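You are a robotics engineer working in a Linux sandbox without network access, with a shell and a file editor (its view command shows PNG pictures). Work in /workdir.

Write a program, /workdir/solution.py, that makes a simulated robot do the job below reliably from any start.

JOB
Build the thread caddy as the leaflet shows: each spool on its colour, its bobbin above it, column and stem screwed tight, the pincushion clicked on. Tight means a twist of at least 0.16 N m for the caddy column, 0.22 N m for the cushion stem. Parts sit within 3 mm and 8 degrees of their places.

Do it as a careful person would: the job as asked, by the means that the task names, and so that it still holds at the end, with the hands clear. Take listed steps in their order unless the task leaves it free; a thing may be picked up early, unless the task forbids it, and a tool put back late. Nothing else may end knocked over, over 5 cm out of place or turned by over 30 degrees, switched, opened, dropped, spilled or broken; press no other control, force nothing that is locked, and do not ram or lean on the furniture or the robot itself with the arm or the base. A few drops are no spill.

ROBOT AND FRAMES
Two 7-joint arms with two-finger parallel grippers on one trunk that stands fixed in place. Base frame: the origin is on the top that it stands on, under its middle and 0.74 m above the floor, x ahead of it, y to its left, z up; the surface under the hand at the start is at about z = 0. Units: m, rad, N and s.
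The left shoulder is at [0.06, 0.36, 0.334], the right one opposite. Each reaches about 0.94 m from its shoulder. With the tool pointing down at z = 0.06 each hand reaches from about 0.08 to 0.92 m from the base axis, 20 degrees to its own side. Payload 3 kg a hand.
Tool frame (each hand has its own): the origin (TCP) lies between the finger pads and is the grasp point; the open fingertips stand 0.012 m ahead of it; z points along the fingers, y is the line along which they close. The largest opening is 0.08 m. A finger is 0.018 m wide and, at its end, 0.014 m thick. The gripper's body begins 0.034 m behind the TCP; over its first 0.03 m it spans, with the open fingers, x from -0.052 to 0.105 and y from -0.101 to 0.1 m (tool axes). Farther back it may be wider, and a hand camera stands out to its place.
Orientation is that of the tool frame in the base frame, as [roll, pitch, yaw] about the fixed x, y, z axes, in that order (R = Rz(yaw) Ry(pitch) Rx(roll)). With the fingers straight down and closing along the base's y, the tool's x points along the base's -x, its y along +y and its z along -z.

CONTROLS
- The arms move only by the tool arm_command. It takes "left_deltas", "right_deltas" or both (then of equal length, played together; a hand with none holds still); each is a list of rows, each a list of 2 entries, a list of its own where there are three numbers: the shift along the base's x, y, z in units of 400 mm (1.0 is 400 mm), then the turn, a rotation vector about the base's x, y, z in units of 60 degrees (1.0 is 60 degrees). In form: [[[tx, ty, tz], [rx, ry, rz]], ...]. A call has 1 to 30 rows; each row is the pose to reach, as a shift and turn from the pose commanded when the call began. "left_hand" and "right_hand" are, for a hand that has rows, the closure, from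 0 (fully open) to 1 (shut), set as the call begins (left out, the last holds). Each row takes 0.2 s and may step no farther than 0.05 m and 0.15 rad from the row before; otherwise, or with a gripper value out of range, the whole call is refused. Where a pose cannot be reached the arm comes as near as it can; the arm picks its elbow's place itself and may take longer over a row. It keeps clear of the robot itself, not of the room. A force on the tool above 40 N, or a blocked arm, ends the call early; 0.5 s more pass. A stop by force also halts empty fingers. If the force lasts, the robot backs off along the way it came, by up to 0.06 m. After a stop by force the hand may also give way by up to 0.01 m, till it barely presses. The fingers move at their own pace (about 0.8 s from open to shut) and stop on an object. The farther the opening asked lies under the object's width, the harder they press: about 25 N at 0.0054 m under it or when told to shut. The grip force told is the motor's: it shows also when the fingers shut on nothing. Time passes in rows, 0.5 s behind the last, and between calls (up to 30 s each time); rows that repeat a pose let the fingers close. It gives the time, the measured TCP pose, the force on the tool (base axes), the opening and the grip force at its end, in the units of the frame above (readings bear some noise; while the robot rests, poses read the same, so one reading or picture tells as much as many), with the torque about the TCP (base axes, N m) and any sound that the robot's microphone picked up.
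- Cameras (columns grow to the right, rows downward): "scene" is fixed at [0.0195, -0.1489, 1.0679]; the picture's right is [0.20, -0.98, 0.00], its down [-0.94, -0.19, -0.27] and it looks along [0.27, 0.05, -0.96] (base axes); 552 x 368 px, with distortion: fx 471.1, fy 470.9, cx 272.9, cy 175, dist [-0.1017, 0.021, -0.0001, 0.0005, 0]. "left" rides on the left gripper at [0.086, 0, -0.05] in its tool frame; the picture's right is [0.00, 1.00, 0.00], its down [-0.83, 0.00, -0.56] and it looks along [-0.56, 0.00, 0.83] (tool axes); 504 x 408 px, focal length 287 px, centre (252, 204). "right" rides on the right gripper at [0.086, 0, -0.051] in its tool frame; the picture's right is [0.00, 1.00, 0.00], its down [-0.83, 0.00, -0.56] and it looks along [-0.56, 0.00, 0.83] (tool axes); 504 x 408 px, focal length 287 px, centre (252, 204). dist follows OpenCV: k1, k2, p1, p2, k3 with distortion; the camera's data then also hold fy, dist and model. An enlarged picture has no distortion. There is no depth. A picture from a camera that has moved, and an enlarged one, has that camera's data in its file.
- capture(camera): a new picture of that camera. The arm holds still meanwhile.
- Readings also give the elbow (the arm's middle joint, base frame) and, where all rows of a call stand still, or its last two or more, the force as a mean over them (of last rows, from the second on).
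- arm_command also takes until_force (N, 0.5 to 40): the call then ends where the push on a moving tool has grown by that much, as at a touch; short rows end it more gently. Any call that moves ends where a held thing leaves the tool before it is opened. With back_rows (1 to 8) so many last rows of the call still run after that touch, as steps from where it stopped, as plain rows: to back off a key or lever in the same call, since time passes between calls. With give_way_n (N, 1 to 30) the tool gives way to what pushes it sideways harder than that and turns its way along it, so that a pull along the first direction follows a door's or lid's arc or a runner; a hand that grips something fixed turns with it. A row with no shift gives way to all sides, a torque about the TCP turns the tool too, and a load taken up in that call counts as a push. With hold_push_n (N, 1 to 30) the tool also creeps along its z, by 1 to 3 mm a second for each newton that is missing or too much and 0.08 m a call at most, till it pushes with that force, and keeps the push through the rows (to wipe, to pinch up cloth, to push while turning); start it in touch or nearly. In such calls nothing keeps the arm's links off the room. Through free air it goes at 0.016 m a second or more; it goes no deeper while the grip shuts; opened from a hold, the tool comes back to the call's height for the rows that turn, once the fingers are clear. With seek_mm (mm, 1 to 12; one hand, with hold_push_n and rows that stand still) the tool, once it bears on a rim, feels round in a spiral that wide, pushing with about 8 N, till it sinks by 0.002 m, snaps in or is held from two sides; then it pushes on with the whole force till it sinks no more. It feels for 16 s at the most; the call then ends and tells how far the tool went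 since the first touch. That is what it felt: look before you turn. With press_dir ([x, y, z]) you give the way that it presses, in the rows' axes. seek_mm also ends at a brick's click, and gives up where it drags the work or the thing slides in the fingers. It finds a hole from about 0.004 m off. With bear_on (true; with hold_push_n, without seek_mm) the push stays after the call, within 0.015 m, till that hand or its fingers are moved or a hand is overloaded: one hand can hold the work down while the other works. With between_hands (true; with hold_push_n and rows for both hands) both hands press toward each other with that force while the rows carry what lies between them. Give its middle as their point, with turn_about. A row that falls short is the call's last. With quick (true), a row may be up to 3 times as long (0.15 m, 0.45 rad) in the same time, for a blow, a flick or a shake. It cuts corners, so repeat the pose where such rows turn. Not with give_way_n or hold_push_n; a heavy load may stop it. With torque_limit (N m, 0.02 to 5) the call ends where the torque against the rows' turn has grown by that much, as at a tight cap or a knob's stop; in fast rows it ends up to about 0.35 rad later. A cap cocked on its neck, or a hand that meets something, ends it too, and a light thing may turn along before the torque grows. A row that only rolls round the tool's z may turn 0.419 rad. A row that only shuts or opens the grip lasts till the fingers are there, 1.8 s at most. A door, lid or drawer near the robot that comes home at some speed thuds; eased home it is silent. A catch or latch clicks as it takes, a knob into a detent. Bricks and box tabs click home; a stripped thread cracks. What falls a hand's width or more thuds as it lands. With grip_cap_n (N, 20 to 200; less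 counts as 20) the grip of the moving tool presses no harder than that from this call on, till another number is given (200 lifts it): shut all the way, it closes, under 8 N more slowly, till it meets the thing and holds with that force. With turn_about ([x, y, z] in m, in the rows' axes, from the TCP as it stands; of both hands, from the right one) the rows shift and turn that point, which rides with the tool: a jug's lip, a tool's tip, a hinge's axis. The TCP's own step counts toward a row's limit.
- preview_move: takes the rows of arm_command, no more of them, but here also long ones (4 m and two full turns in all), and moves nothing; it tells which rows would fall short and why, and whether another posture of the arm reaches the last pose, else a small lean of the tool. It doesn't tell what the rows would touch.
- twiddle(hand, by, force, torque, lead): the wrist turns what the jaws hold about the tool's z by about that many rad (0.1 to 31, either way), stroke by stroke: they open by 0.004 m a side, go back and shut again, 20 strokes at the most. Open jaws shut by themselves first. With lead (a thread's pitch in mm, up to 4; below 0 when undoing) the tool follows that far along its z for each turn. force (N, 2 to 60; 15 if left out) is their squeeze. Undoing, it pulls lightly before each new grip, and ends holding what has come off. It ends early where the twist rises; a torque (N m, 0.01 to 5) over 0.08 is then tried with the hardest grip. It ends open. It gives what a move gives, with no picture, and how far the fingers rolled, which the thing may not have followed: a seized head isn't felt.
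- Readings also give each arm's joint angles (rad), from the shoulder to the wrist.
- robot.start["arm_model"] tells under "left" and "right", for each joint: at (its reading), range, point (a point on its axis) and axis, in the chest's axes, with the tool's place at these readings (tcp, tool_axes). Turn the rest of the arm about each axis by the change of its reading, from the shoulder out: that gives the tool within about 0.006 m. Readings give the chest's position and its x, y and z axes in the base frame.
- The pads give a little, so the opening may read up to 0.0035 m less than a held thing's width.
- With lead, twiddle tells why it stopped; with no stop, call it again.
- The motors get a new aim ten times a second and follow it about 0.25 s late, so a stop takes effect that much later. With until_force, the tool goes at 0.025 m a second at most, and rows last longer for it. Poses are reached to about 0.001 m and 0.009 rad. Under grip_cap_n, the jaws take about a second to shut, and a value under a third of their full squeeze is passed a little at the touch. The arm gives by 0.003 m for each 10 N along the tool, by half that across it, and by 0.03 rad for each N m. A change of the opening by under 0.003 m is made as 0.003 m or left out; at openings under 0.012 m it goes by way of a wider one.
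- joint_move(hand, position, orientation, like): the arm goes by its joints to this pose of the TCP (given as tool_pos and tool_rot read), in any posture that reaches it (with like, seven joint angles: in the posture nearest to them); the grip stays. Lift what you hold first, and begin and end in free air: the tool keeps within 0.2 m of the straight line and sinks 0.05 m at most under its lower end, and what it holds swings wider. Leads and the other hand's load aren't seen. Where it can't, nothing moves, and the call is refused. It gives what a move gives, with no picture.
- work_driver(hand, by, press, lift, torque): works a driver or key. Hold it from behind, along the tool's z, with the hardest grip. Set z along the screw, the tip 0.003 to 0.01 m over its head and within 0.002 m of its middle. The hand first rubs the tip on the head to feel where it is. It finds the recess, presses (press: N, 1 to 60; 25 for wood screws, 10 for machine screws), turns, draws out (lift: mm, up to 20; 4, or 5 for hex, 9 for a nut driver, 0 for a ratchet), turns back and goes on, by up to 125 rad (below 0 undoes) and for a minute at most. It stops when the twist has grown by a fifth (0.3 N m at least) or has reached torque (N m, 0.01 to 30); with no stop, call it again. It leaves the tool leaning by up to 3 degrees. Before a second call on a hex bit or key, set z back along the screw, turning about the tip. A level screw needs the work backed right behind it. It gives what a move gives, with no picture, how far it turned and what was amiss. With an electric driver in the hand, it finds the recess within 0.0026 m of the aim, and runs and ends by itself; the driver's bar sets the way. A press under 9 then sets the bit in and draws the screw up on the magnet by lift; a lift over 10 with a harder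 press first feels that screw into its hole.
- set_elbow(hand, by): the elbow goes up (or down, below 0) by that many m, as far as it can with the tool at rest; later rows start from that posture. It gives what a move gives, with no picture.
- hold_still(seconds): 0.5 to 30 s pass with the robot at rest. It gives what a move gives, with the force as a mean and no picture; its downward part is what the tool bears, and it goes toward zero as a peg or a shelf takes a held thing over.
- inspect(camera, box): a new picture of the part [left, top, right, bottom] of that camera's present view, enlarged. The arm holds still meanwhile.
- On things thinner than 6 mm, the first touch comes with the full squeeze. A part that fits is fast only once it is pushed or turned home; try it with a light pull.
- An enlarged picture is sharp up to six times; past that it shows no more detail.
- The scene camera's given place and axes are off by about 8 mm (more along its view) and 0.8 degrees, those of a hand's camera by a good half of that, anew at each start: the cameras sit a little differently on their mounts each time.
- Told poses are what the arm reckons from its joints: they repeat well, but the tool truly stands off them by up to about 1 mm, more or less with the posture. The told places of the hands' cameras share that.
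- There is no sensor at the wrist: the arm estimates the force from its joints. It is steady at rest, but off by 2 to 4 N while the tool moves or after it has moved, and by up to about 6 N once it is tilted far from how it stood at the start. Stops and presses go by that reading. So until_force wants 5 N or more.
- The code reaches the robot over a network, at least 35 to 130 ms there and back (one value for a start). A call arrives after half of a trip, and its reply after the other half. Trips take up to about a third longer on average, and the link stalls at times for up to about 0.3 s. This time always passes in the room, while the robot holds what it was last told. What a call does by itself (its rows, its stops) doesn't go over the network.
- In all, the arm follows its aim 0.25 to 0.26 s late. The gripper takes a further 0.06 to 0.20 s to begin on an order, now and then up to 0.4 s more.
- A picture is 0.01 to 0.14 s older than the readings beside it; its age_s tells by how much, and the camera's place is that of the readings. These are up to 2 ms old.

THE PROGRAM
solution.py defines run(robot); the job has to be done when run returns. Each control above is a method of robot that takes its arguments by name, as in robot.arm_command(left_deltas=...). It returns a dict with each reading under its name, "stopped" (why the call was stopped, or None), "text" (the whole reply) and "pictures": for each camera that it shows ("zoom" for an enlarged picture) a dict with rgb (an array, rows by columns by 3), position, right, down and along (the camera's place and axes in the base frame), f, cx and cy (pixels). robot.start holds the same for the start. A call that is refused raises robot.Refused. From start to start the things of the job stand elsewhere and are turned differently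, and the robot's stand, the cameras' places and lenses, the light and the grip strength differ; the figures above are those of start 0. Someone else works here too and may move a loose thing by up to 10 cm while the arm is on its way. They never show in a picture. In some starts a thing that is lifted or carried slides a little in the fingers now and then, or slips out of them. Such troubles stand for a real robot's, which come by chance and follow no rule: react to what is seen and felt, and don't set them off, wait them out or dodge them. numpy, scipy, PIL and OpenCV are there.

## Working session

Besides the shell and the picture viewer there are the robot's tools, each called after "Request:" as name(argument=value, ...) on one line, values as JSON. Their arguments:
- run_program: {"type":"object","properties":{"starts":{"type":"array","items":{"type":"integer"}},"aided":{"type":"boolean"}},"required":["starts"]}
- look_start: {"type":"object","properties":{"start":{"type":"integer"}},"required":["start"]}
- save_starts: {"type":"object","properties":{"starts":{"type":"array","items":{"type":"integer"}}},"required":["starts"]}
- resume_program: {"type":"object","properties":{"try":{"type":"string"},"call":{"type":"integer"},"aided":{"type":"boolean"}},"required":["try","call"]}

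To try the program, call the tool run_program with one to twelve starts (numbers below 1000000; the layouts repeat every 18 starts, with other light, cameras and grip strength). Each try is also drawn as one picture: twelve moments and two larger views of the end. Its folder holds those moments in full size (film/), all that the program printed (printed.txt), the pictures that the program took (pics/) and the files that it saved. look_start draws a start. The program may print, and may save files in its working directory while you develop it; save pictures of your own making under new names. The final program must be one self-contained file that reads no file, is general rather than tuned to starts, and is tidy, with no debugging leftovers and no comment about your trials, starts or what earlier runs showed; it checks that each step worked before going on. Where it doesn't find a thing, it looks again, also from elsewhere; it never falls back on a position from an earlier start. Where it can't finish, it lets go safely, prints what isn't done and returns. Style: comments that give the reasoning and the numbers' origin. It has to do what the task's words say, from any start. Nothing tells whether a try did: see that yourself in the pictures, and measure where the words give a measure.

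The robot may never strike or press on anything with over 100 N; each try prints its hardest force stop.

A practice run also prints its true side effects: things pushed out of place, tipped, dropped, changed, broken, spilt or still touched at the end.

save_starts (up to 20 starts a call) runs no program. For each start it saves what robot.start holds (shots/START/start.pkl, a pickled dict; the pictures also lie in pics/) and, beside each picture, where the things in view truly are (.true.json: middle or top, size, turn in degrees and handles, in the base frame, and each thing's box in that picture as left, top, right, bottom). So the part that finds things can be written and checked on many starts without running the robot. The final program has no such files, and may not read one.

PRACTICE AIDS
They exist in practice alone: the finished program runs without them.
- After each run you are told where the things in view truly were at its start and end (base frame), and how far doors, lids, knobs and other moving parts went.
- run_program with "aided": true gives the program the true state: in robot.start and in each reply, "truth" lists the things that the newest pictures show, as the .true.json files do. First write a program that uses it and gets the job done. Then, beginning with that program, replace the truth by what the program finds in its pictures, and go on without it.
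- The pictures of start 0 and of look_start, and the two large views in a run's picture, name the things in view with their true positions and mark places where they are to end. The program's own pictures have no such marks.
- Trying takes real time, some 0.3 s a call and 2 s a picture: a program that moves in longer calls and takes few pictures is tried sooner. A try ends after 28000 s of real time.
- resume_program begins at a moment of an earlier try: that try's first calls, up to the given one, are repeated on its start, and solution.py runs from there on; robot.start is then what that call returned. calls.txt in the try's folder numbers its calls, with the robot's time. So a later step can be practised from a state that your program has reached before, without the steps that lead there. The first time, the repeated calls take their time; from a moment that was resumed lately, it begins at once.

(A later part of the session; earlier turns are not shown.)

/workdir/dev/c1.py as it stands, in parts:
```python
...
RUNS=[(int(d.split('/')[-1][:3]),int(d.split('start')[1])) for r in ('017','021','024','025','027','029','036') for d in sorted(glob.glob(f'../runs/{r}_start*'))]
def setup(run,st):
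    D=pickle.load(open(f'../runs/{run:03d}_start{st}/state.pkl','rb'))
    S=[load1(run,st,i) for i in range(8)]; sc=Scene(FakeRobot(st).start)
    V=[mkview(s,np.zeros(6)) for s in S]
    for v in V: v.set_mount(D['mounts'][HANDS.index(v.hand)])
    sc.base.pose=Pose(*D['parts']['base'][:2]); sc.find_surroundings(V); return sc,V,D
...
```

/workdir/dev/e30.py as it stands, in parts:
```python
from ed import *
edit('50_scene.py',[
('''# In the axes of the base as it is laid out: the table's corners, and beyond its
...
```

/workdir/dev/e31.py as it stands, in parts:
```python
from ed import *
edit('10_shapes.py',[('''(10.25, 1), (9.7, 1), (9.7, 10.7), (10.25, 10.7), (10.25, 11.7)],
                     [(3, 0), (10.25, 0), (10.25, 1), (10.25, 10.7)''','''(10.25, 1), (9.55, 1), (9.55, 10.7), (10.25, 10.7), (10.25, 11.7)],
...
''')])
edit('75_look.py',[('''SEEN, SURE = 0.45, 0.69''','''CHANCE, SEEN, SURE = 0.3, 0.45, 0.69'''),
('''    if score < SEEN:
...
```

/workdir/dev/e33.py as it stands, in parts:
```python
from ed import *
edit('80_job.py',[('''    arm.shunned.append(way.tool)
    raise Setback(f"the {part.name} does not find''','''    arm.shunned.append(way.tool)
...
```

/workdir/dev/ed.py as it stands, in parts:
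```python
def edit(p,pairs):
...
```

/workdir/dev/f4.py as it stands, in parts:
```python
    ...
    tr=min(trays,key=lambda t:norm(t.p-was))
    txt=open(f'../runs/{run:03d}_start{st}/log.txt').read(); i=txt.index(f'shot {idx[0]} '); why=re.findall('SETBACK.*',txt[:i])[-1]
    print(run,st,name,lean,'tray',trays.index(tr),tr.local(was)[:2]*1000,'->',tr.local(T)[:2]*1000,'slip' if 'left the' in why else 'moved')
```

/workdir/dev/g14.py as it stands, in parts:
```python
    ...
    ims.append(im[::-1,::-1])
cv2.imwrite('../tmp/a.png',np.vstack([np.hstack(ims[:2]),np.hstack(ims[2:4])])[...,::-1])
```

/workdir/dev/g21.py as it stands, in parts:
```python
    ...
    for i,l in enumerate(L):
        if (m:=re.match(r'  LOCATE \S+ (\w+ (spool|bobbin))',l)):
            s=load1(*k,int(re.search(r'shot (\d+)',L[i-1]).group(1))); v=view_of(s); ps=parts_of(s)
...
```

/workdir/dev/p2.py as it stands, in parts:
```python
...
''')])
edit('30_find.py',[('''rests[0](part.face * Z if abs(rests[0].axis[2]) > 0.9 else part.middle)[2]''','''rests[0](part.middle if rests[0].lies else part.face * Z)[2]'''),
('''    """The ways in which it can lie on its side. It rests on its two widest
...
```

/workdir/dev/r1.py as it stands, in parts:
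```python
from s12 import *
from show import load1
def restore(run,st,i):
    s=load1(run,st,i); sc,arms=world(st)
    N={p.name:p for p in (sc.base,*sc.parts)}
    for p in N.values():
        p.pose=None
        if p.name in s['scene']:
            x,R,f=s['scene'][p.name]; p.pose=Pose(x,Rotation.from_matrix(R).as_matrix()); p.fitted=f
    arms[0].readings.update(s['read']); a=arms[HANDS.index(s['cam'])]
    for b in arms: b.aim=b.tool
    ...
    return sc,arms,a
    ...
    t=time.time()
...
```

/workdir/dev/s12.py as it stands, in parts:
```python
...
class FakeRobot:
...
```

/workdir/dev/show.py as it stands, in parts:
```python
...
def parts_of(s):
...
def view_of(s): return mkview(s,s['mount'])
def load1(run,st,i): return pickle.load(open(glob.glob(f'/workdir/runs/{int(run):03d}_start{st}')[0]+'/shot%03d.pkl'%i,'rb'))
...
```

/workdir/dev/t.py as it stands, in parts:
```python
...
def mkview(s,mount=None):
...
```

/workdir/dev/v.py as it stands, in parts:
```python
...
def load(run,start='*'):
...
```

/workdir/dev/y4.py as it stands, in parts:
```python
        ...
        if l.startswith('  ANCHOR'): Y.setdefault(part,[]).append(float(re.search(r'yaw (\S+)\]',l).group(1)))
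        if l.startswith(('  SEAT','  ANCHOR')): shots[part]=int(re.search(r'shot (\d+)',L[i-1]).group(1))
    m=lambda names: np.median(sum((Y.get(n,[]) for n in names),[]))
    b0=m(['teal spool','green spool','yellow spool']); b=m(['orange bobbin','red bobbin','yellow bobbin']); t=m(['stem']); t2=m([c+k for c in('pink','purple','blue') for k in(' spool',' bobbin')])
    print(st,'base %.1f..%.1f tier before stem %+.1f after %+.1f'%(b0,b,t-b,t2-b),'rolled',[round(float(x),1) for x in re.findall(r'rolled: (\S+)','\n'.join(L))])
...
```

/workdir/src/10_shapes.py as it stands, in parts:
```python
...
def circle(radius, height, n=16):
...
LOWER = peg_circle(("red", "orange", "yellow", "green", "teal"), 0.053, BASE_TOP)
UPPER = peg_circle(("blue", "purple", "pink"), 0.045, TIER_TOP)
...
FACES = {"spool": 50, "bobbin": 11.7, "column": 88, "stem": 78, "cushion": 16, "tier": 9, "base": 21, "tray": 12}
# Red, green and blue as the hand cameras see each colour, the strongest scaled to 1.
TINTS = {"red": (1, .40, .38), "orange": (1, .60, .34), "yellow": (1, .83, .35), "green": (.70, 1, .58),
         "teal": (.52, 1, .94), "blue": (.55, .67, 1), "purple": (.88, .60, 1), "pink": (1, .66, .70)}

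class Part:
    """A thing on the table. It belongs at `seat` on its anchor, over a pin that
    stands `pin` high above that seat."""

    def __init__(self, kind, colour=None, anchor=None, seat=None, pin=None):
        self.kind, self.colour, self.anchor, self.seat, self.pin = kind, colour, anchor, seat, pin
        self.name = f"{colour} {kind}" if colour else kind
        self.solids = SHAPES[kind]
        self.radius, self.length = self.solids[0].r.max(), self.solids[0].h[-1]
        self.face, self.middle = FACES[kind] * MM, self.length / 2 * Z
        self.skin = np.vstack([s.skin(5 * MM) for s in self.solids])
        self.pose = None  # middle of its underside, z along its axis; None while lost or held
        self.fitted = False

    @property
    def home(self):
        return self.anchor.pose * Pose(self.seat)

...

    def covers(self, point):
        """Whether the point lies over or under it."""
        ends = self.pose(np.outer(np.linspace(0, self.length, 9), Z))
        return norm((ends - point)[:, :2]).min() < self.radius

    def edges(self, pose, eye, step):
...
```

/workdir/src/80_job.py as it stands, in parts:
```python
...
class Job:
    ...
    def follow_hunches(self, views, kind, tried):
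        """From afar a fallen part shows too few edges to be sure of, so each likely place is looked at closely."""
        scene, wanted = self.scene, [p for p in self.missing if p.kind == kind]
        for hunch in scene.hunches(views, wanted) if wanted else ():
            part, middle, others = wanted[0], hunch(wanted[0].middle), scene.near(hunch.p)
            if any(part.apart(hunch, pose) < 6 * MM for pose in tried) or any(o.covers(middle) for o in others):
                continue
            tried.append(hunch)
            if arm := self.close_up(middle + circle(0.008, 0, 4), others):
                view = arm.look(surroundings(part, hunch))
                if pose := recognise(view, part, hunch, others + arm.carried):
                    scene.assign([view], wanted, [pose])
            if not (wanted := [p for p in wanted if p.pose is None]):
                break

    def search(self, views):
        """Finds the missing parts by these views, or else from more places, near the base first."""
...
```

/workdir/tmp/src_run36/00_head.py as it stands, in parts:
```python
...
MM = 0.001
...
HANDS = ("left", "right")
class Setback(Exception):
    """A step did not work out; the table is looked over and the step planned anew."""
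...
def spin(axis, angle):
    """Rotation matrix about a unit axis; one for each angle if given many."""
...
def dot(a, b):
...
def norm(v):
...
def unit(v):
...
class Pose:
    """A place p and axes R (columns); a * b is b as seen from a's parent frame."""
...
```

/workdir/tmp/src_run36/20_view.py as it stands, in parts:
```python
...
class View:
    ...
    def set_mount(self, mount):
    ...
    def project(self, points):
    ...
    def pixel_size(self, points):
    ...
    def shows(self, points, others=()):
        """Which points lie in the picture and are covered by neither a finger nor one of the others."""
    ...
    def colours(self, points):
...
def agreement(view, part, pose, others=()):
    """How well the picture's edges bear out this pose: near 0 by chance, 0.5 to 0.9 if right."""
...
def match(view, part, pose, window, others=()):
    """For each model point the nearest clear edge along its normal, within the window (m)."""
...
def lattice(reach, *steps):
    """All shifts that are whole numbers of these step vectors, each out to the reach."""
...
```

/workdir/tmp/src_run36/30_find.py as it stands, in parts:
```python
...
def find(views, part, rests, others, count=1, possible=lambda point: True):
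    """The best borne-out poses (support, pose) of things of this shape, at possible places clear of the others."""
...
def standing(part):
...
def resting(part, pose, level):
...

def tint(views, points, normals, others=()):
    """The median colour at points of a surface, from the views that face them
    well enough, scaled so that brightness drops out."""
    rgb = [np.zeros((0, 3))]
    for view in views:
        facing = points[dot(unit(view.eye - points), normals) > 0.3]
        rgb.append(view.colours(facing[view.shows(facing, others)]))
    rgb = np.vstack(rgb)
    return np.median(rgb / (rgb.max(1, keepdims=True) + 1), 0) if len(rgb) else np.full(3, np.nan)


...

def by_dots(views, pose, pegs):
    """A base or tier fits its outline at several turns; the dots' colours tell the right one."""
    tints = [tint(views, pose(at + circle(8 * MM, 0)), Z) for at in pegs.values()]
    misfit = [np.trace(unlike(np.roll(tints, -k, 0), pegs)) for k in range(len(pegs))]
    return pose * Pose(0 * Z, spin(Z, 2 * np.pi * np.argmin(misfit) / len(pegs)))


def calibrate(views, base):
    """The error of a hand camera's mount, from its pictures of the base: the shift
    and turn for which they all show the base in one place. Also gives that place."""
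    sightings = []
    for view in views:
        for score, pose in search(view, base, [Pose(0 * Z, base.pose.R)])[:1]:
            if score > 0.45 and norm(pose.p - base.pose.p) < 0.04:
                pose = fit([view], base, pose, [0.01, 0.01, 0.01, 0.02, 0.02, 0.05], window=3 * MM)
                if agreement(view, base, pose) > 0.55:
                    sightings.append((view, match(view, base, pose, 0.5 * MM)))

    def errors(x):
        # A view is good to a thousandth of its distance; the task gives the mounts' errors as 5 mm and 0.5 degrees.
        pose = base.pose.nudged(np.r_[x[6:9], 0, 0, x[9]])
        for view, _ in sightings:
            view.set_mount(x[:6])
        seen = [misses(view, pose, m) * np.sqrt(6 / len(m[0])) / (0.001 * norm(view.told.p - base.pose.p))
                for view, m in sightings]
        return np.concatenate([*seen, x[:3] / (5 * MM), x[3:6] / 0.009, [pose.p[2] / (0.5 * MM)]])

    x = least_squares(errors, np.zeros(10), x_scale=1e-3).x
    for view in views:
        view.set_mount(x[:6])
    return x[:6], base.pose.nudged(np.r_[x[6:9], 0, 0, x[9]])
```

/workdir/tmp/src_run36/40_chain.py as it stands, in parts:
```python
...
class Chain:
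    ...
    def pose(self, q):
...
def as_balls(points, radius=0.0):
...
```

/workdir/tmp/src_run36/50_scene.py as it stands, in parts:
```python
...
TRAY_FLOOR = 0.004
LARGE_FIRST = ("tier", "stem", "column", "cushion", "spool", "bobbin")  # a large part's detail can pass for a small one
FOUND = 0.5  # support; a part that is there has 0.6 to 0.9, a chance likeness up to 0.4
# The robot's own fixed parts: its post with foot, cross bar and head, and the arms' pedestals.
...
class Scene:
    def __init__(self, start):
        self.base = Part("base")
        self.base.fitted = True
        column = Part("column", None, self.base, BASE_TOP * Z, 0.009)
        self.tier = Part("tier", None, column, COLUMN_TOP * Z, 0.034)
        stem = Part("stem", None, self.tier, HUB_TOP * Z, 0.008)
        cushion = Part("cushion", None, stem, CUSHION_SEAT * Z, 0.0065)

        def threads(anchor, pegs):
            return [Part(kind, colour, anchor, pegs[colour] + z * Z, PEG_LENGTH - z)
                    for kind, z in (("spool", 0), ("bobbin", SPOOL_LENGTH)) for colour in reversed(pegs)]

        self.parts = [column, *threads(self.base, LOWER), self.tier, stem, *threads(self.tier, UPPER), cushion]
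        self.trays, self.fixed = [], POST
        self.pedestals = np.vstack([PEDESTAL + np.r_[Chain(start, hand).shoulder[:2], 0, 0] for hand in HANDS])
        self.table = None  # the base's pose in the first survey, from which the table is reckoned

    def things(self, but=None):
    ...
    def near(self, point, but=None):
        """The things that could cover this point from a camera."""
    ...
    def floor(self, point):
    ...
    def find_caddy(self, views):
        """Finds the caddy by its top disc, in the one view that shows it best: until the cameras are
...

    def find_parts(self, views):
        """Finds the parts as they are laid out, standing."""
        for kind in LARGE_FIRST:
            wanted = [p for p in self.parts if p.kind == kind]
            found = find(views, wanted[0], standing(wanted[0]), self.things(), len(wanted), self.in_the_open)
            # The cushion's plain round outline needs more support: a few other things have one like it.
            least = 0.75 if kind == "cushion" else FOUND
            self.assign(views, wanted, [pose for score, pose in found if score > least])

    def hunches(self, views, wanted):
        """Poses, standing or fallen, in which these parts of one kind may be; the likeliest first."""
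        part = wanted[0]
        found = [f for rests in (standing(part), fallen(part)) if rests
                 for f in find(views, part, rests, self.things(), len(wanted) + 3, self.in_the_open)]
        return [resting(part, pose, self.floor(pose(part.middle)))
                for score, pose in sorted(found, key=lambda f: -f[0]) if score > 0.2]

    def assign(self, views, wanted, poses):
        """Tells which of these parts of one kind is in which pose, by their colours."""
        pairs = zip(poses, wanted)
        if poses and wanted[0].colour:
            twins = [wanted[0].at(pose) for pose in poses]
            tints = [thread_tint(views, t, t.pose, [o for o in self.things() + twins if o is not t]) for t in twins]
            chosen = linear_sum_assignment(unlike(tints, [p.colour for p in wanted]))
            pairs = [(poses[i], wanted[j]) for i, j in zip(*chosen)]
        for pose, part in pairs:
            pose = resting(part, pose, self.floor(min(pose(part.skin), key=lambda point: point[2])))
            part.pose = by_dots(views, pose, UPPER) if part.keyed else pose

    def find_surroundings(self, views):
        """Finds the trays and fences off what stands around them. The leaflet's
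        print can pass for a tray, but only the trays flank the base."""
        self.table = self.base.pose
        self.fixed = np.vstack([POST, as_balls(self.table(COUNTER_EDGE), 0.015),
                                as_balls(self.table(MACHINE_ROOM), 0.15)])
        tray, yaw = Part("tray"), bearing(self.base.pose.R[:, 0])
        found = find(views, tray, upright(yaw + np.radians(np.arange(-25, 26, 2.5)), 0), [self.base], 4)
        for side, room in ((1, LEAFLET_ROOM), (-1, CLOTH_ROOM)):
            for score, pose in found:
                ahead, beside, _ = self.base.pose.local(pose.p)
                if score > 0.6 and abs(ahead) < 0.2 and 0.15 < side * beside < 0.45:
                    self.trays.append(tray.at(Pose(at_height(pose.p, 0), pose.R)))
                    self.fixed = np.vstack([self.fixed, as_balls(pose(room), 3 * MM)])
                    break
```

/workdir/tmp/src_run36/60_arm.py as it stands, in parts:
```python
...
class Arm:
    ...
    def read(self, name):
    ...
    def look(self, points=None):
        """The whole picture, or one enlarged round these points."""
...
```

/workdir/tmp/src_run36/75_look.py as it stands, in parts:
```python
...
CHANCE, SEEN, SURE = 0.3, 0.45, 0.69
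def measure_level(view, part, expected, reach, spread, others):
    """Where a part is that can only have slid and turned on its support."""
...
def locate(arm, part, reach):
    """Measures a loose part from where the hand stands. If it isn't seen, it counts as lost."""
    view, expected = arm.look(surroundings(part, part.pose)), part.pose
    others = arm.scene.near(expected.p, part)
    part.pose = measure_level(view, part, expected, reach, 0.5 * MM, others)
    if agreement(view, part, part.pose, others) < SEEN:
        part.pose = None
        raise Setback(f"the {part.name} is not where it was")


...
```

```bash
cd /workdir/dev; cat > c2.py <<'E'
from c1 import *
rows=[]
for run,st in RUNS:
    if run==21: continue
    D=pickle.load(open(f'../runs/{run:03d}_start{st}/state.pkl','rb'))
    V=[mkview(load1(run,st,i),np.zeros(6)) for i in range(8)]
    for v in V: v.set_mount(D['mounts'][HANDS.index(v.hand)])
    row=[np.zeros((40,70,3),np.uint8)]; cv2.putText(row[0],f'{run}/{st}',(2,25),0,.55,(255,255,0),1)
    for kind,h,want in(('bobbin',.008,.1),('spool',.028,.55)):
        for c in TINTS:
            p=D['parts'][f'{c} {kind}'][0]+h*Z
            v=min((v for v in V if v.shows(p[None])[0]),key=lambda v:abs(np.arccos(unit(v.eye-p)[2])-want))
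            n=int((.034 if kind=='bobbin' else .055)/v.pixel_size(p)); row.append(cv2.resize(cv2.getRectSubPix(v.rgb,(n,n),tuple(map(float,v.project(p)))),(40,40)))
    rows.append(np.hstack(row))
rows+=[rows[0]*0]*(len(rows)%2); n=len(rows)//2
cv2.imwrite('../tmp/a.png',np.hstack([np.vstack(rows[:n]),np.vstack(rows[n:])])[...,::-1])
E
OMP_NUM_THREADS=1 timeout 500 python3 c2.py
```

```text
(no output)
```

View /workdir/tmp/a.png

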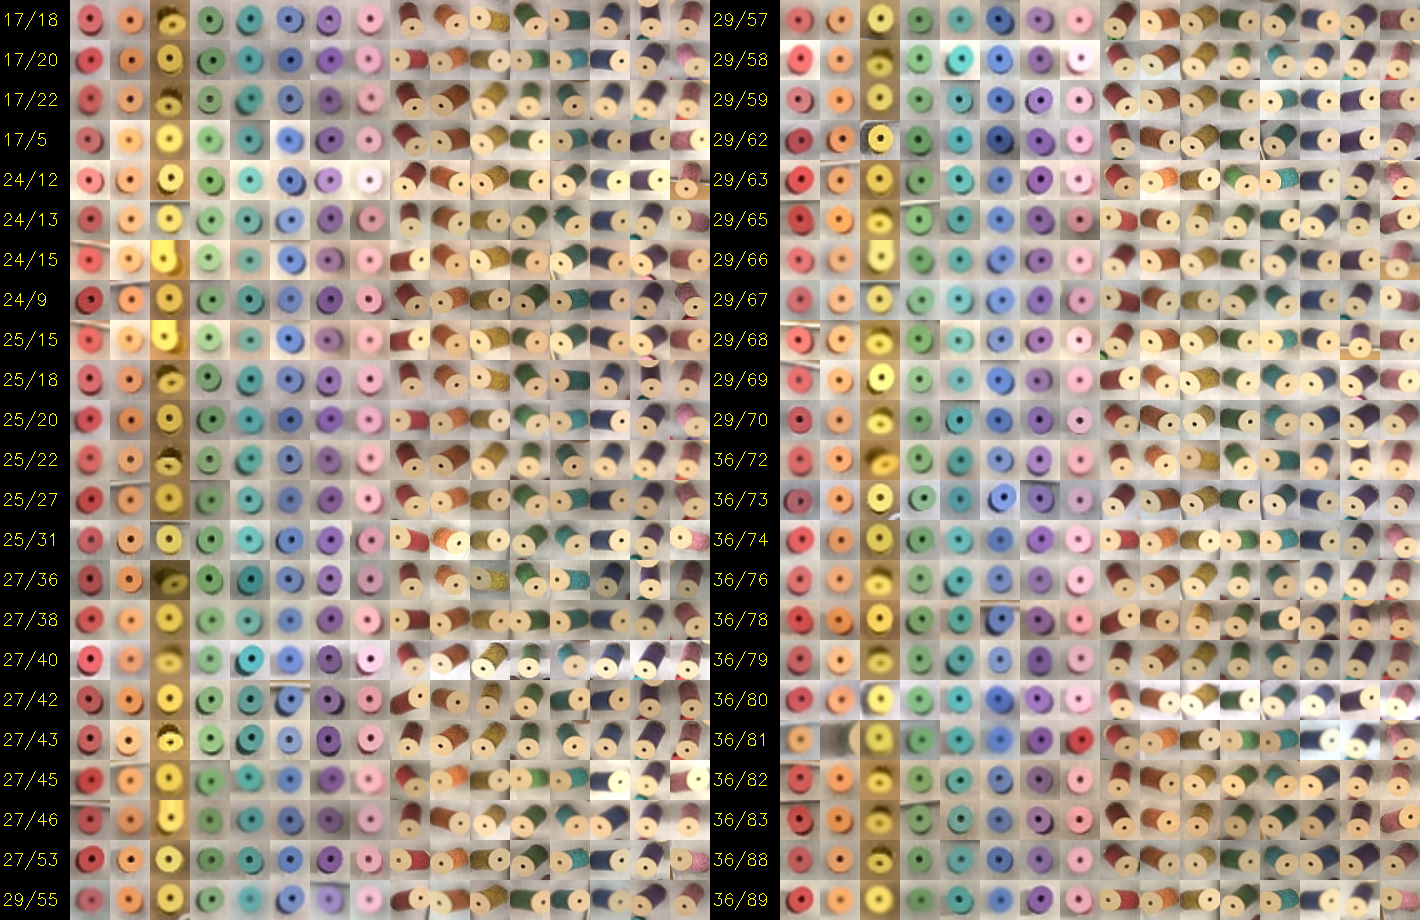

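```bash
cd /workdir/dev; cat > c3.py <<'E'
# raw colour samples: per run: tray floors per view, parts per view, close looks
from c1 import *
import re
def raw(view,part,others):
    out={}
    for name,(pts,nr) in dict(
        end=(np.vstack([circle(6.7*MM,h) for h in (0,part.length)]),np.repeat([-Z,Z],16,0)),
        side=((P:=np.vstack([circle(14*MM,h*MM) for h in (16,22,28,34)]) if part.kind=='spool' else np.vstack([circle(9.55*MM,h*MM) for h in (4,7)])),unit(P*[1,1,0]))).items():
        p=part.pose(pts); n=nr@part.pose.R.T; f=p[dot(unit(view.eye-p),n)>.3]
        out[name]=view.colours(f[view.shows(f,others)])
    return out
out={}
for run,st in RUNS[int(sys.argv[1])::2]:
    if run==21: continue
    D=pickle.load(open(f'../runs/{run:03d}_start{st}/state.pkl','rb')); ren={}
    if st==81:
        P=D['parts']; P['orange bobbin'],P['red bobbin'],P['pink bobbin']=P['red bobbin'],P['pink bobbin'],(np.array([.236,.297,.004]),np.eye(3),False); ren={'red bobbin':'orange bobbin','pink bobbin':'red bobbin','orange bobbin':'pink bobbin'}
    V=[mkview(load1(run,st,i),np.zeros(6)) for i in range(8)]
    for v in V: v.set_mount(D['mounts'][HANDS.index(v.hand)])
    ps=parts_of(dict(scene=D['parts'])); R=dict(hands=[v.hand for v in V],tray=[],far={},near=[],dots={})
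    G=np.vstack([Pose(*t)(lattice(.11,.02*X,.02*Y)+.004*Z) for t in D['trays']])
    for v in V: R['tray'].append(v.colours(G[v.shows(G,ps)]))
    for p in ps:
        if p.colour: R['far'][p.name]=[raw(v,p,[o for o in ps if o is not p and norm(o.pose.p-p.pose.p)<.2]) for v in V]
        if p.keyed:
            for c,at in (LOWER if p.kind=='base' else UPPER).items():
                q=p.pose(at+circle(8*MM,0)); R['dots'][c]=[v.colours(q[v.shows(q)]) for v in V]
    L=open(f'../runs/{run:03d}_start{st}/log.txt').read().split('\n')
    for i,l in enumerate(L):
        if (m:=re.match(r'  LOCATE \S+ (\w+ (spool|bobbin))',l)):
            n=int(re.search(r'shot (\d+)',L[i-1]).group(1)); s=load1(run,st,n); v=view_of(s); qs=parts_of(s)
            part=next(p for p in qs if p.name==m.group(1)); others=[p for p in qs if p is not part and norm(p.pose.p-part.pose.p)<.15]
            if part.pose.lies: continue
            part.pose=Pose(np.array(re.search(r'\[(.*?)\|',l).group(1).split(),float)*MM)
            R['near'].append((ren.get(part.name,part.name),v.hand,n,raw(v,part,others),v.colours(G[v.shows(G,qs)])))
    out[run,st]=R
pickle.dump(out,open(f'../tmp/raw{sys.argv[1]}.pkl','wb'))
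E
(OMP_NUM_THREADS=1 timeout 570 python3 c3.py 0 & OMP_NUM_THREADS=1 timeout 570 python3 c3.py 1; wait)
cat > c4.py <<'E'
from t import *
R={**pickle.load(open('../tmp/raw0.pkl','rb')),**pickle.load(open('../tmp/raw1.pkl','rb'))}
def med(rgb): return np.median(rgb/(rgb.max(1,keepdims=True)+1),0) if len(rgb) else np.full(3,np.nan)
def whites(r):
    W={}
    for h in HANDS:
        x=np.vstack([t for t,k in zip(r['tray'],r['hands']) if k==h]); x=x[x.max(1)<250]; W[h]=med(x)
    return W
if __name__=='__main__':
  np.set_printoptions(precision=2,suppress=True,linewidth=200)
  for k in sorted(R)[-14:]:
    r=R[k]; print(k,' '.join('%s%.2f/%.2f(%d)'%(h[0],*(med(t[t.max(1)<250])[1:]/med(t[t.max(1)<250])[0]),np.median(t.max(1))) for t,h in zip(r['tray'],r['hands'])))
E
python3 c4.py
```

```text
Traceback (most recent call last):
  File "/workdir/dev/c3.py", line 20, in <module>
    ps=parts_of(dict(scene=D['parts'])); R=dict(hands=[v.hand for v in V],tray=[],far={},near=[],dots={})
       ^^^^^^^^
NameError: name 'parts_of' is not defined
Traceback (most recent call last):
  File "/workdir/dev/c3.py", line 20, in <module>
    ps=parts_of(dict(scene=D['parts'])); R=dict(hands=[v.hand for v in V],tray=[],far={},near=[],dots={})
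       ^^^^^^^^
NameError: name 'parts_of' is not defined
Traceback (most recent call last):
  File "/workdir/dev/c4.py", line 2, in <module>
    R={**pickle.load(open('../tmp/raw0.pkl','rb')),**pickle.load(open('../tmp/raw1.pkl','rb'))}
                     ~~~~^^^^^^^^^^^^^^^^^^^^^^^^
FileNotFoundError: [Errno 2] No such file or directory: '../tmp/raw0.pkl'
```

```bash
cd /workdir/dev; sed -i 's/^import re$/import re\nfrom show import parts_of,view_of/' c3.py; (OMP_NUM_THREADS=1 timeout 570 python3 c3.py 0 & OMP_NUM_THREADS=1 timeout 570 python3 c3.py 1; wait); python3 c4.py
```

```text
(29, 69) l0.95/0.90(214) l0.95/0.90(252) l0.94/0.90(255) l0.95/0.90(219) r0.97/0.92(239) r0.97/0.92(232) r0.97/0.92(232) r0.97/0.92(251)
(29, 70) l0.99/0.96(190) l1.00/0.98(200) l1.00/0.98(188) l0.99/0.97(206) r0.98/0.96(224) r0.98/0.95(196) r0.97/0.94(200) r0.98/0.95(214)
(36, 72) l0.92/0.85(198) l0.92/0.85(202) l0.92/0.84(222) l0.92/0.84(204) r0.95/0.90(229) r0.95/0.89(215) r0.94/0.88(229) r0.95/0.89(225)
(36, 73) l1.01/1.03(173) l1.02/1.04(194) l1.02/1.04(195) l1.01/1.03(184) r0.99/1.01(221) r0.99/1.00(216) r0.98/1.00(203) r0.99/1.01(221)
(36, 74) l0.97/0.93(210) l0.97/0.93(220) l0.96/0.93(230) l0.96/0.92(206) r0.99/0.97(191) r0.99/0.97(180) r0.99/0.96(162) r1.00/0.96(197)
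(36, 76) l0.97/0.92(206) l0.98/0.93(207) l0.98/0.93(208) l0.97/0.92(213) r0.96/0.90(235) r0.95/0.89(209) r0.95/0.88(202) r0.96/0.90(221)
(36, 78) l0.90/0.80(198) l0.91/0.81(196) l0.91/0.81(194) l0.90/0.80(193) r0.93/0.85(218) r0.92/0.84(198) r0.92/0.84(189) r0.92/0.85(185)
(36, 79) l0.97/0.92(180) l0.97/0.92(198) l0.97/0.92(192) l0.97/0.91(176) r0.97/0.91(226) r0.97/0.90(220) r0.96/0.89(190) r0.97/0.90(207)
(36, 80) l0.94/0.92(223) l0.94/0.92(228) l0.94/0.92(231) l0.94/0.91(235) r0.97/1.00(226) r0.97/0.99(239) r0.96/0.98(238) r0.97/0.99(243)
(36, 81) l0.94/0.89(203) l0.94/0.89(183) l0.94/0.89(188) l0.94/0.89(204) r1.02/1.02(198) r1.02/1.03(214) r1.02/1.03(216) r1.03/1.03(204)
(36, 82) l0.91/0.81(205) l0.92/0.82(195) l0.92/0.82(198) l0.91/0.81(210) r0.92/0.80(207) r0.92/0.80(212) r0.91/0.79(220) r0.91/0.80(209)
(36, 83) l0.89/0.78(192) l0.89/0.78(224) l0.90/0.79(193) l0.89/0.78(195) r0.94/0.84(197) r0.93/0.83(186) r0.93/0.83(176) r0.93/0.83(193)
(36, 88) l0.97/0.91(179) l0.98/0.92(180) l0.98/0.92(179) l0.97/0.91(186) r0.96/0.89(195) r0.96/0.89(183) r0.95/0.88(181) r0.96/0.89(188)
(36, 89) l0.95/0.87(191) l0.96/0.87(196) l0.96/0.88(192) l0.95/0.87(187) r0.97/0.89(204) r0.97/0.89(215) r0.97/0.89(203) r0.97/0.89(207)
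```

```bash
cd /workdir/dev; cat > c5.py <<'E'
from c4 import *
def agg(samples,W,hands,bal=True):
    rgb=np.vstack(samples); w=np.vstack([np.tile(W[h] if bal else np.ones(3),(len(s),1)) for s,h in zip(samples,hands)])
    if not len(rgb): return np.full(3,np.nan)
    ok=rgb.max(1)<250
    if ok.sum()<8: ok[:]=True
    return med(rgb[ok]/w[ok])
def hs(t):
    c=np.asarray(t)@np.array([[1,0],[-.5,.866],[-.5,-.866]]); return np.degrees(np.arctan2(c[...,1],c[...,0])),norm(c)
def data(kind,where,faces):
    out=[]
    for k,r in R.items():
        W=whites(r)
        if where=='far':
            for c in TINTS: out.append((k,c,agg([np.vstack([s[f] for f in faces]) for s in r['far'][f'{c} {kind}']],W,r['hands'])))
        else:
            for n,h,i,s,_ in r['near']:
                if n.endswith(kind): out.append((k+(i,),n.split()[0],agg([np.vstack([s[f] for f in faces])],W,[h])))
    return out
if __name__=='__main__':
  ims=[]
  for kind,where,faces in (('bobbin','far',['end']),('bobbin','near',['end']),('bobbin','near',['side']),('bobbin','near',['end','side']),('spool','far',['side']),('spool','near',['side'])):
    im=np.full((300,720,3),30,np.uint8); cv2.putText(im,f'{kind} {where} {faces}',(5,15),0,.5,(255,255,255),1); nn=0
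    for k,c,t in data(kind,where,faces):
        if np.isnan(t[0]): nn+=1; continue
        h,s=hs(t); cv2.circle(im,(int((h+150)%360*2),int(300-s*350)),2,tuple(int(255*x) for x in TINTS[c]),-1)
    print(kind,where,faces,'unseen',nn); im[:,-1]=255; im[-1]=255; ims.append(im)
  cv2.imwrite('../tmp/a.png',np.vstack([np.hstack(ims[i:i+2]) for i in (0,2,4)])[...,::-1])
E
python3 c5.py
```

```text
bobbin far ['end'] unseen 0
bobbin near ['end'] unseen 23
bobbin near ['side'] unseen 108
bobbin near ['end', 'side'] unseen 1
spool far ['side'] unseen 0
spool near ['side'] unseen 35
```

View /workdir/tmp/a.png

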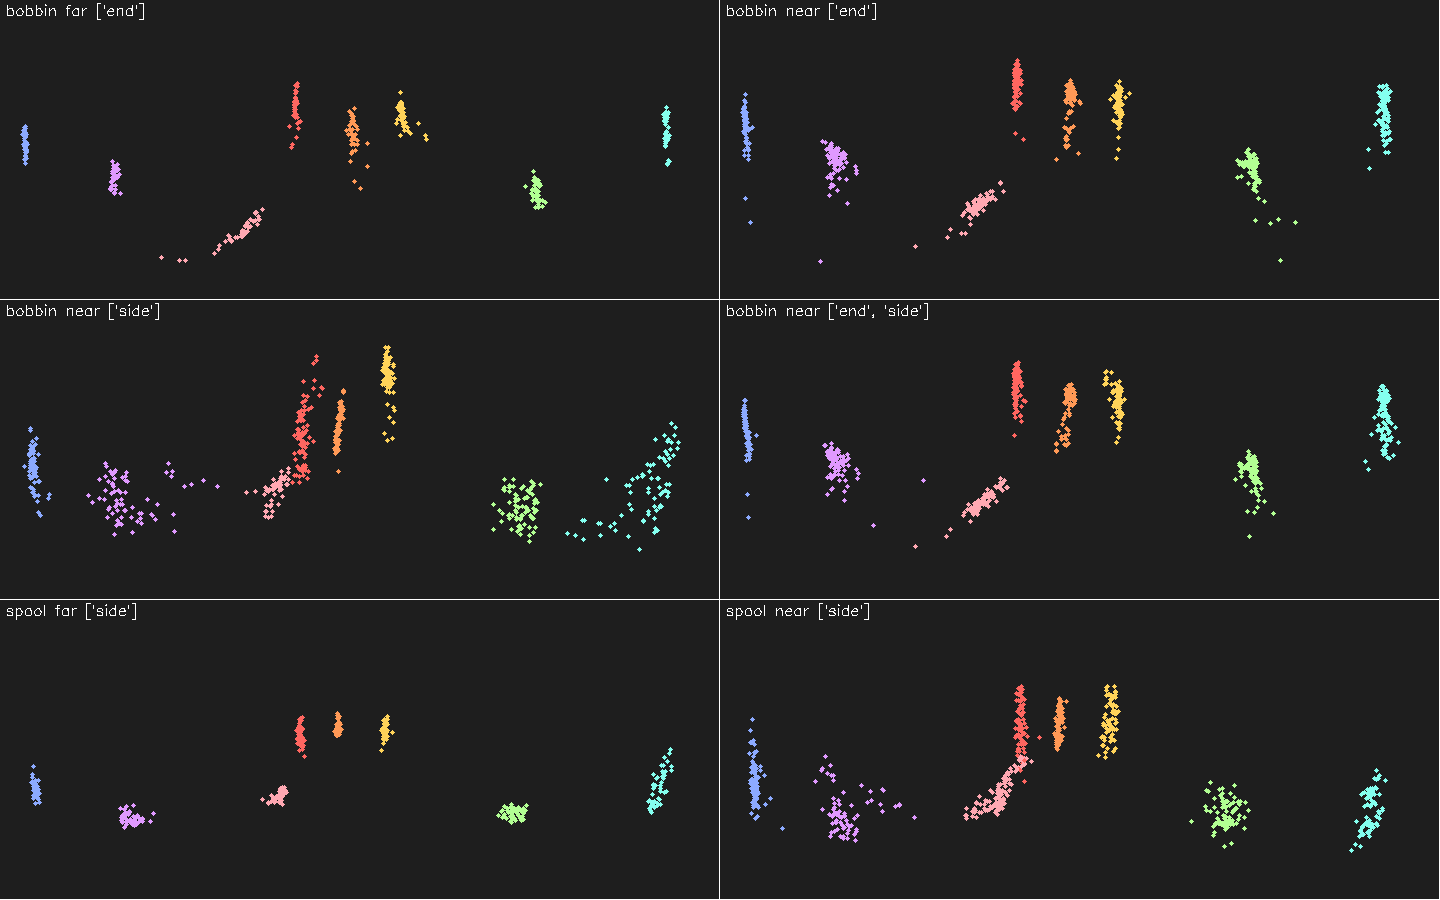

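```bash
cd /workdir/dev; grep -n "TINTS\|tint\|by_dots\|unlike(" ../src/*.py | cut -c1-150; python3 - <<'E'
from ed import edit
edit('10_shapes.py',[
(('# Red, green and blue as the hand cameras','\n\nclass Part'),'''# Each colour's hue and the scatter of that (degrees), and its saturation, as measured with the trays taken as white.
COLOURS = {"red": (-1, 3, 0.55), "orange": (22, 5, 0.52), "yellow": (46, 5, 0.52), "green": (112, 9, 0.33),
           "teal": (181, 6, 0.42), "blue": (225, 5, 0.40), "purple": (272, 10, 0.33), "pink": (338, 15, 0.25)}
'''),
('''        self.fitted = False

    @property
    def home''','''        self.fitted = False
        self.tint = None  # its colour as last seen

    @property
    def home'''),
('''    def covers(self, point):
        """Whether the point lies over or under it."""''','''    def covers(self, point, margin=0.0):
        """Whether the point lies over or under it, or within the margin of that."""'''),
("[:, :2]).min() < self.radius\n","[:, :2]).min() < self.radius + margin\n"),
])
edit('30_find.py',[
(('def tint(','def calibrate'),'''def tint(views, whites, points, normals, others=()):
    """The median colour at points of a surface, from the views that face them well enough; or None. It is
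    taken against each camera's white and scaled so that brightness drops out. Overexposed pixels are a last resort."""
    rgb, sound = [np.zeros((0, 3))], []
    for view in views:
        facing = points[dot(unit(view.eye - points), normals) > 0.3]
        colours = view.colours(facing[view.shows(facing, others)])
        rgb.append(colours / whites[view.hand])
        sound.extend(colours.max(1) < 250)
    rgb = np.vstack(rgb)[sound] if sum(sound) >= 8 else np.vstack(rgb)
    return np.median(rgb / (rgb.max(1, keepdims=True) + 1), 0) if len(rgb) else None


def thread_tint(views, whites, part, others):
    """A bobbin's ends have its colour; a spool shows it only on its side."""
    if part.kind == "bobbin":
        points = np.vstack([circle(6.7 * MM, h) for h in (0, part.length)])
        normals = np.repeat([-Z, Z], len(points) // 2, 0)
    else:
        points = np.vstack([circle(14 * MM, h * MM) for h in (16, 22, 28, 34)])
        normals = unit(points * [1, 1, 0])
    return tint(views, whites, part.pose(points), normals @ part.pose.R.T, others)


def unlike(rgb, colour):
    """How unlike a tint is to a colour; sheen scatters the saturation by 0.08. It grows ever more
    slowly, so that one stray tint can't shift a whole row of others to their neighbours' names."""
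    if rgb is None:
        return 0.0
    chroma, (hue, scatter, saturation) = rgb @ np.exp(2j * np.pi / 3 * np.arange(3)), COLOURS[colour]
    off = (np.angle(chroma, deg=True) - hue + 180) % 360 - 180
    return np.log1p(((off / scatter) ** 2 + ((abs(chroma) - saturation) / 0.08) ** 2) / 4)


def by_dots(views, whites, pose, pegs):
    """A base or tier fits its outline at several turns; the dots' colours tell the right one."""
    tints = [tint(views, whites, pose(at + circle(8 * MM, 0)), Z) for at in pegs.values()]
    misfit = [sum(map(unlike, tints[k:] + tints[:k], pegs)) for k in range(len(pegs))]
    return pose * Pose(0 * Z, spin(Z, 2 * np.pi * np.argmin(misfit) / len(pegs)))


''')])
edit('50_scene.py',[
('''        self.table = None  # the base's''','''        self.whites = dict.fromkeys(HANDS, np.ones(3))  # how each camera sees the trays; its colour cast stays the same
        self.table = None  # the base's'''),
("by_dots(views, pose, pegs)","by_dots(views, self.whites, pose, pegs)"),
(('    def find_parts','    def hunches'),'''    def find_parts(self, views):
        """Finds the parts as they are laid out, standing clear of each other. Doubtful ones are left for a close
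        look. The cushion's plain round outline needs the most support: a few other things have one like it."""
        for kind in LARGE_FIRST:
            wanted, others = [p for p in self.parts if p.kind == kind], self.things()
            found = find(views, wanted[0], standing(wanted[0]), others, len(wanted) + 1, self.in_the_open)
            self.assign(views, wanted, [pose for score, pose in found if score > (0.75 if kind == "cushion" else 0.58)
                                        and not any(o.covers(pose.p, 6 * MM) for o in others)])

'''),
(('    def assign','    def find_surroundings'),'''    def assign(self, views, wanted, poses):
        """Gives newly found poses to these missing parts of one kind."""
        for pose, part in zip(poses, wanted):
            pose = resting(part, pose, self.floor(min(pose(part.skin), key=lambda point: point[2])))
            part.pose, part.tint = by_dots(views, self.whites, pose, UPPER) if part.keyed else pose, None
        self.match_colours(views, wanted)

    def match_colours(self, views, parts):
        """Takes the tints of these parts of one kind. Then they and the other loose ones
        trade their records until the names fit all the tints best."""
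        known = [p for p in self.things() if p.kind == parts[0].kind and p.colour and not (p.fitted or p.on_pin)]
        for part in set(parts) & set(known):
            if (seen := thread_tint(views, self.whites, part, self.near(part.pose.p, part))) is not None:
                part.tint = seen
        if known:
            records, names = [(p.pose, p.tint) for p in known], known + [p for p in parts if p.pose is None]
            chosen = linear_sum_assignment([[unlike(p.tint, named.colour) for named in names] for p in known])
            for part in known:
                part.pose = None
            for i, j in zip(*chosen):
                names[j].pose, names[j].tint = records[i]

'''),
('''        """Finds the trays and fences off what stands around them. The leaflet's
        print can pass for a tray, but only the trays flank the base."""''','''        """Finds the trays, fences off what stands around them, and takes their floors for white.
        The leaflet's print can pass for a tray, but only the trays flank the base."""'''),
('''as_balls(pose(room), 3 * MM)])
                    break
''','''as_balls(pose(room), 3 * MM)])
                    break
        floors = np.reshape([t.pose(lattice(0.11, 0.02 * X, 0.02 * Y) + TRAY_FLOOR * Z) for t in self.trays], (-1, 3))
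        for hand in HANDS:
            if (white := tint([v for v in views if v.hand == hand], {hand: 1}, floors, Z)) is not None:
                self.whites[hand] = white
'''),
("FOUND = 0.5  # support; a part that is there has 0.6 to 0.9, a chance likeness up to 0.4","FOUND = 0.5  # support; a part that is there has 0.55 to 0.9, a chance likeness seldom over 0.45"),
])
edit('75_look.py',[
('''    """Measures a loose part from where the hand stands. If it isn't seen, it counts as lost."""''','''    """Measures a loose part from where the hand stands, and checks its colour. If it isn't seen, it counts as lost."""'''),
('''    part.pose = measure_level(view, part, expected, reach, 0.5 * MM, others)
    if agreement(view, part, part.pose, others) < SEEN:
        part.pose = None
        raise Setback(f"the {part.name} is not where it was")
''','''    part.pose = pose = measure_level(view, part, expected, reach, 0.5 * MM, others)
    if agreement(view, part, pose, others) < SEEN:
        part.pose = None
        raise Setback(f"the {part.name} is not where it was")
    arm.scene.match_colours([view], [part])
    if part.pose is not pose:
        raise Setback(f"what seemed to be the {part.name} has another colour")
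''')])
E
cat > c6.py <<'E'
# margins of the joint assignment on the recorded tints
import t; t.TINTS=t.COLOURS
from c5 import *
C=list(COLOURS)
def margin(T,names):
    U=np.array([[unlike(T[a],b) for b in names] for a in T]); idx=[names.index(a) for a in T]; base=U[np.arange(len(T)),idx].sum(); m=9
    for i,j in enumerate(idx):
        V=U.copy(); V[i,j]=99; r,c=linear_sum_assignment(V); m=min(m,V[r,c].sum()-base)
    return m
for kind,f in(('bobbin','end'),('spool','side')):
    far={}
    for k,c,x in data(kind,'far',[f]): far.setdefault(k,{})[c]=x
    print(kind,'joint',np.sort([margin(T,C) for T in far.values()])[:5].round(2))
    print('  single',sorted((round(margin({c:x},C),2),c,k) for k,T in far.items() for c,x in T.items())[:5])
    M=[]
    for k,c,x in data(kind,'near',[f]):
        if not np.isnan(x[0]): M.append((round(margin({**far[k[:2]],c:x},C),2),c,k))
    print('  near joint',len(M),sorted(M)[:6])
for pegs in(LOWER,UPPER):
  for bal in (0,1):
    M=[]
    for k,r in R.items():
        T=[agg(r['dots'][c],whites(r),r['hands'],bal) for c in pegs]; m=[sum(map(unlike,T[i:]+T[:i],pegs)) for i in range(len(T))]; M.append(min(m[1:])-m[0])
    print('dots',len(pegs),bal,np.sort(M)[:4].round(1))
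E
python3 c6.py | sed 's/np.float64//g'
```

```text
../src/10_shapes.py:135:TINTS = {"red": (1, .40, .38), "orange": (1, .60, .34), "yellow": (1, .83, .35), "green": (.70, 1, .58),
../src/30_find.py:104:def tint(views, points, normals, others=()):
../src/30_find.py:115:def thread_tint(views, part, pose, others):
../src/30_find.py:123:    return tint(views, pose(points), normals @ pose.R.T, others)
../src/30_find.py:126:def unlike(tints, colours):
../src/30_find.py:127:    """A table of how unlike each tint is to each colour. Sheen whitens a thread
../src/30_find.py:132:    return np.nan_to_num(norm(code(tints)[:, None] - code([TINTS[c] for c in colours])) ** 2, nan=1.0)
../src/30_find.py:135:def by_dots(views, pose, pegs):
../src/30_find.py:137:    tints = [tint(views, pose(at + circle(8 * MM, 0)), Z) for at in pegs.values()]
../src/30_find.py:138:    misfit = [np.trace(unlike(np.roll(tints, -k, 0), pegs)) for k in range(len(pegs))]
../src/50_scene.py:109:            pose = by_dots(views, pose, pegs)
../src/50_scene.py:147:            tints = [thread_tint(views, t, t.pose, [o for o in self.things() + twins if o is not t]) for t in twins]
../src/50_scene.py:148:            chosen = linear_sum_assignment(unlike(tints, [p.colour for p in wanted]))
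../src/50_scene.py:152:            part.pose = by_dots(views, pose, UPPER) if part.keyed else pose
bobbin joint [1.56 1.7  2.19 2.25 2.31]
  single [((-0.14), 'pink', (24, 12)), ((0.05), 'orange', (29, 69)), ((0.09), 'orange', (24, 12)), ((0.25), 'orange', (24, 15)), ((0.34), 'pink', (27, 40))]
  near joint 685 [((1.56), 'blue', (29, 69, 142)), ((1.56), 'blue', (29, 69, 143)), ((1.56), 'green', (29, 69, 66)), ((1.56), 'green', (29, 69, 67)), ((1.56), 'pink', (29, 69, 128)), ((1.56), 'purple', (29, 69, 135))]
spool joint [1.64 1.71 1.96 1.98 2.03]
  single [((0.24), 'red', (27, 38)), ((0.54), 'red', (36, 73)), ((0.54), 'red', (36, 83)), ((0.57), 'red', (24, 12)), ((0.6), 'red', (29, 55))]
  near joint 676 [((0.28), 'pink', (29, 57, 110)), ((0.56), 'pink', (36, 83, 119)), ((0.58), 'pink', (36, 83, 120)), ((0.59), 'pink', (29, 57, 109)), ((0.8), 'pink', (29, 58, 164)), ((0.81), 'pink', (29, 65, 141))]
dots 5 0 [12.5 12.6 12.6 13. ]
dots 5 1 [15.  15.  15.2 15.3]
dots 3 0 [6.7 6.8 6.8 7. ]
dots 3 1 [7.3 7.3 7.3 7.4]
```

```bash
cd /workdir/dev; python3 - <<'E'
from ed import edit
edit('10_shapes.py',[('"red": (-1, 3, 0.55)','"red": (-1, 3, 0.52)')])
edit('80_job.py',[
("scene.assign([view], wanted, [pose])","scene.assign([view, *views], wanted, [pose])"),
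("if not (wanted := [p for p in wanted if p.pose is None]):","if not (wanted := [p for p in self.missing if p.kind == kind]):")])
E
cat > f8.py <<'E'
# replays the survey of earlier runs with the present finder
from c1 import *
for run,st in [k for k in RUNS if k[0]!=21 and (len(sys.argv)<3 or k[0]==int(sys.argv[2]))][int(sys.argv[1])::2]:
    D=pickle.load(open(f'../runs/{run:03d}_start{st}/state.pkl','rb'))
    if (run,st)==(36,81): P=D['parts']; P['orange bobbin'],P['red bobbin'],P['pink bobbin']=P['red bobbin'],P['pink bobbin'],(np.array([.236,.297,.004]),np.eye(3),False)
    S=[load1(run,st,i) for i in range(8)]; sc=Scene(FakeRobot(st).start)
    V=[mkview(s,np.zeros(6)) for s in S]; t=time.process_time(); sc.find_caddy(V); e0=norm(sc.base.pose.R-D['parts']['base'][1]).max()
    for v in V: v.set_mount(D['mounts'][HANDS.index(v.hand)])
    sc.base.pose=Pose(*D['parts']['base'][:2]); sc.find_surroundings(V); sc.find_parts(V)
    print(st,'yaw %.2f %.2f'%(e0,norm(sc.tier.pose.R-D['parts']['tier'][1]).max()),len(sc.trays),[p.name for p in sc.parts if p.pose is None],'%.1f'%max(norm(p.pose.p-D['parts'][p.name][0])*1000 for p in sc.things()),'%.1f'%max(unlike(p.tint,p.colour) for p in sc.things() if p.colour),'%.0fs'%(time.process_time()-t),end=' | ',flush=True)
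E
(OMP_NUM_THREADS=1 timeout 575 python3 f8.py 0 >../tmp/c0.txt & OMP_NUM_THREADS=1 timeout 575 python3 f8.py 1 >../tmp/c1.txt; wait); cat ../tmp/c[01].txt
```

```text
18 yaw 0.00 0.00 2 [] 0.4 0.4 14s | 22 yaw 0.00 0.00 2 [] 0.4 0.7 13s | 12 yaw 0.00 0.00 2 [] 0.2 1.5 14s | 15 yaw 0.00 0.00 2 [] 0.3 1.4 14s | 15 yaw 0.01 0.00 2 [] 0.5 1.5 14s | 20 yaw 0.01 0.00 2 [] 0.5 0.5 14s | 27 yaw 0.00 0.00 2 [] 0.3 0.4 14s | 36 yaw 0.00 0.00 2 [] 0.4 0.4 16s | 40 yaw 0.00 0.00 2 [] 0.5 1.5 15s | 43 yaw 0.01 0.00 2 [] 0.3 0.6 16s | 46 yaw 0.01 0.00 2 [] 0.4 0.5 16s | 55 yaw 0.01 0.00 2 [] 0.2 0.7 16s | 58 yaw 0.00 0.00 2 [] 0.7 0.8 16s | 62 yaw 0.01 0.00 2 [] 0.3 0.4 16s | 65 yaw 0.00 0.00 2 [] 0.7 0.4 17s | 67 yaw 0.00 0.00 2 [] 0.3 0.8 17s | 69 yaw 0.01 0.00 2 [] 0.4 1.5 16s | 72 yaw 0.00 0.00 2 [] 0.1 0.4 17s | 74 yaw 0.00 0.00 2 [] 0.1 0.5 17s | 78 yaw 0.01 0.00 2 [] 0.1 0.5 16s | 80 yaw 0.00 0.00 2 ['pink bobbin'] 0.2 1.1 17s | 82 yaw 0.00 0.00 2 [] 0.2 0.5 16s | 88 yaw 0.00 0.00 2 [] 0.1 0.2 16s | 20 yaw 0.01 0.00 2 [] 0.3 0.5 14s | 5 yaw 0.01 0.00 2 [] 0.2 0.6 14s | 13 yaw 0.00 0.00 2 ['column'] 0.4 0.4 14s | 9 yaw 0.00 0.00 2 [] 0.2 0.4 14s | 18 yaw 0.00 0.00 2 [] 1.5 0.4 14s | 22 yaw 0.00 0.00 2 ['column'] 1.3 0.6 14s | 31 yaw 0.00 0.00 2 [] 0.3 0.4 14s | 38 yaw 0.00 0.00 2 [] 0.4 0.8 16s | 42 yaw 0.00 0.00 2 [] 0.2 0.8 16s | 45 yaw 0.01 0.00 2 ['column', 'pink bobbin'] 0.3 0.4 16s | 53 yaw 0.01 0.00 2 [] 0.2 0.6 17s | 57 yaw 0.00 0.00 2 [] 0.3 0.5 17s | 59 yaw 0.00 0.00 2 [] 0.3 0.7 16s | 63 yaw 0.00 0.00 2 [] 0.3 0.9 17s | 66 yaw 0.01 0.00 2 [] 0.3 0.6 16s | 68 yaw 0.01 0.00 2 [] 0.3 0.4 17s | 70 yaw 0.00 0.00 2 [] 0.8 0.5 16s | 73 yaw 0.00 0.00 2 [] 0.1 0.6 16s | 76 yaw 0.01 0.00 2 [] 0.1 0.5 17s | 79 yaw 0.00 0.00 2 [] 0.2 0.4 16s | 81 yaw 0.00 0.00 2 [] 0.6 0.5 17s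 | 83 yaw 0.00 0.00 2 [] 0.2 0.6 16s | 89 yaw 0.00 0.00 2 [] 0.1 0.4 17s | 
```

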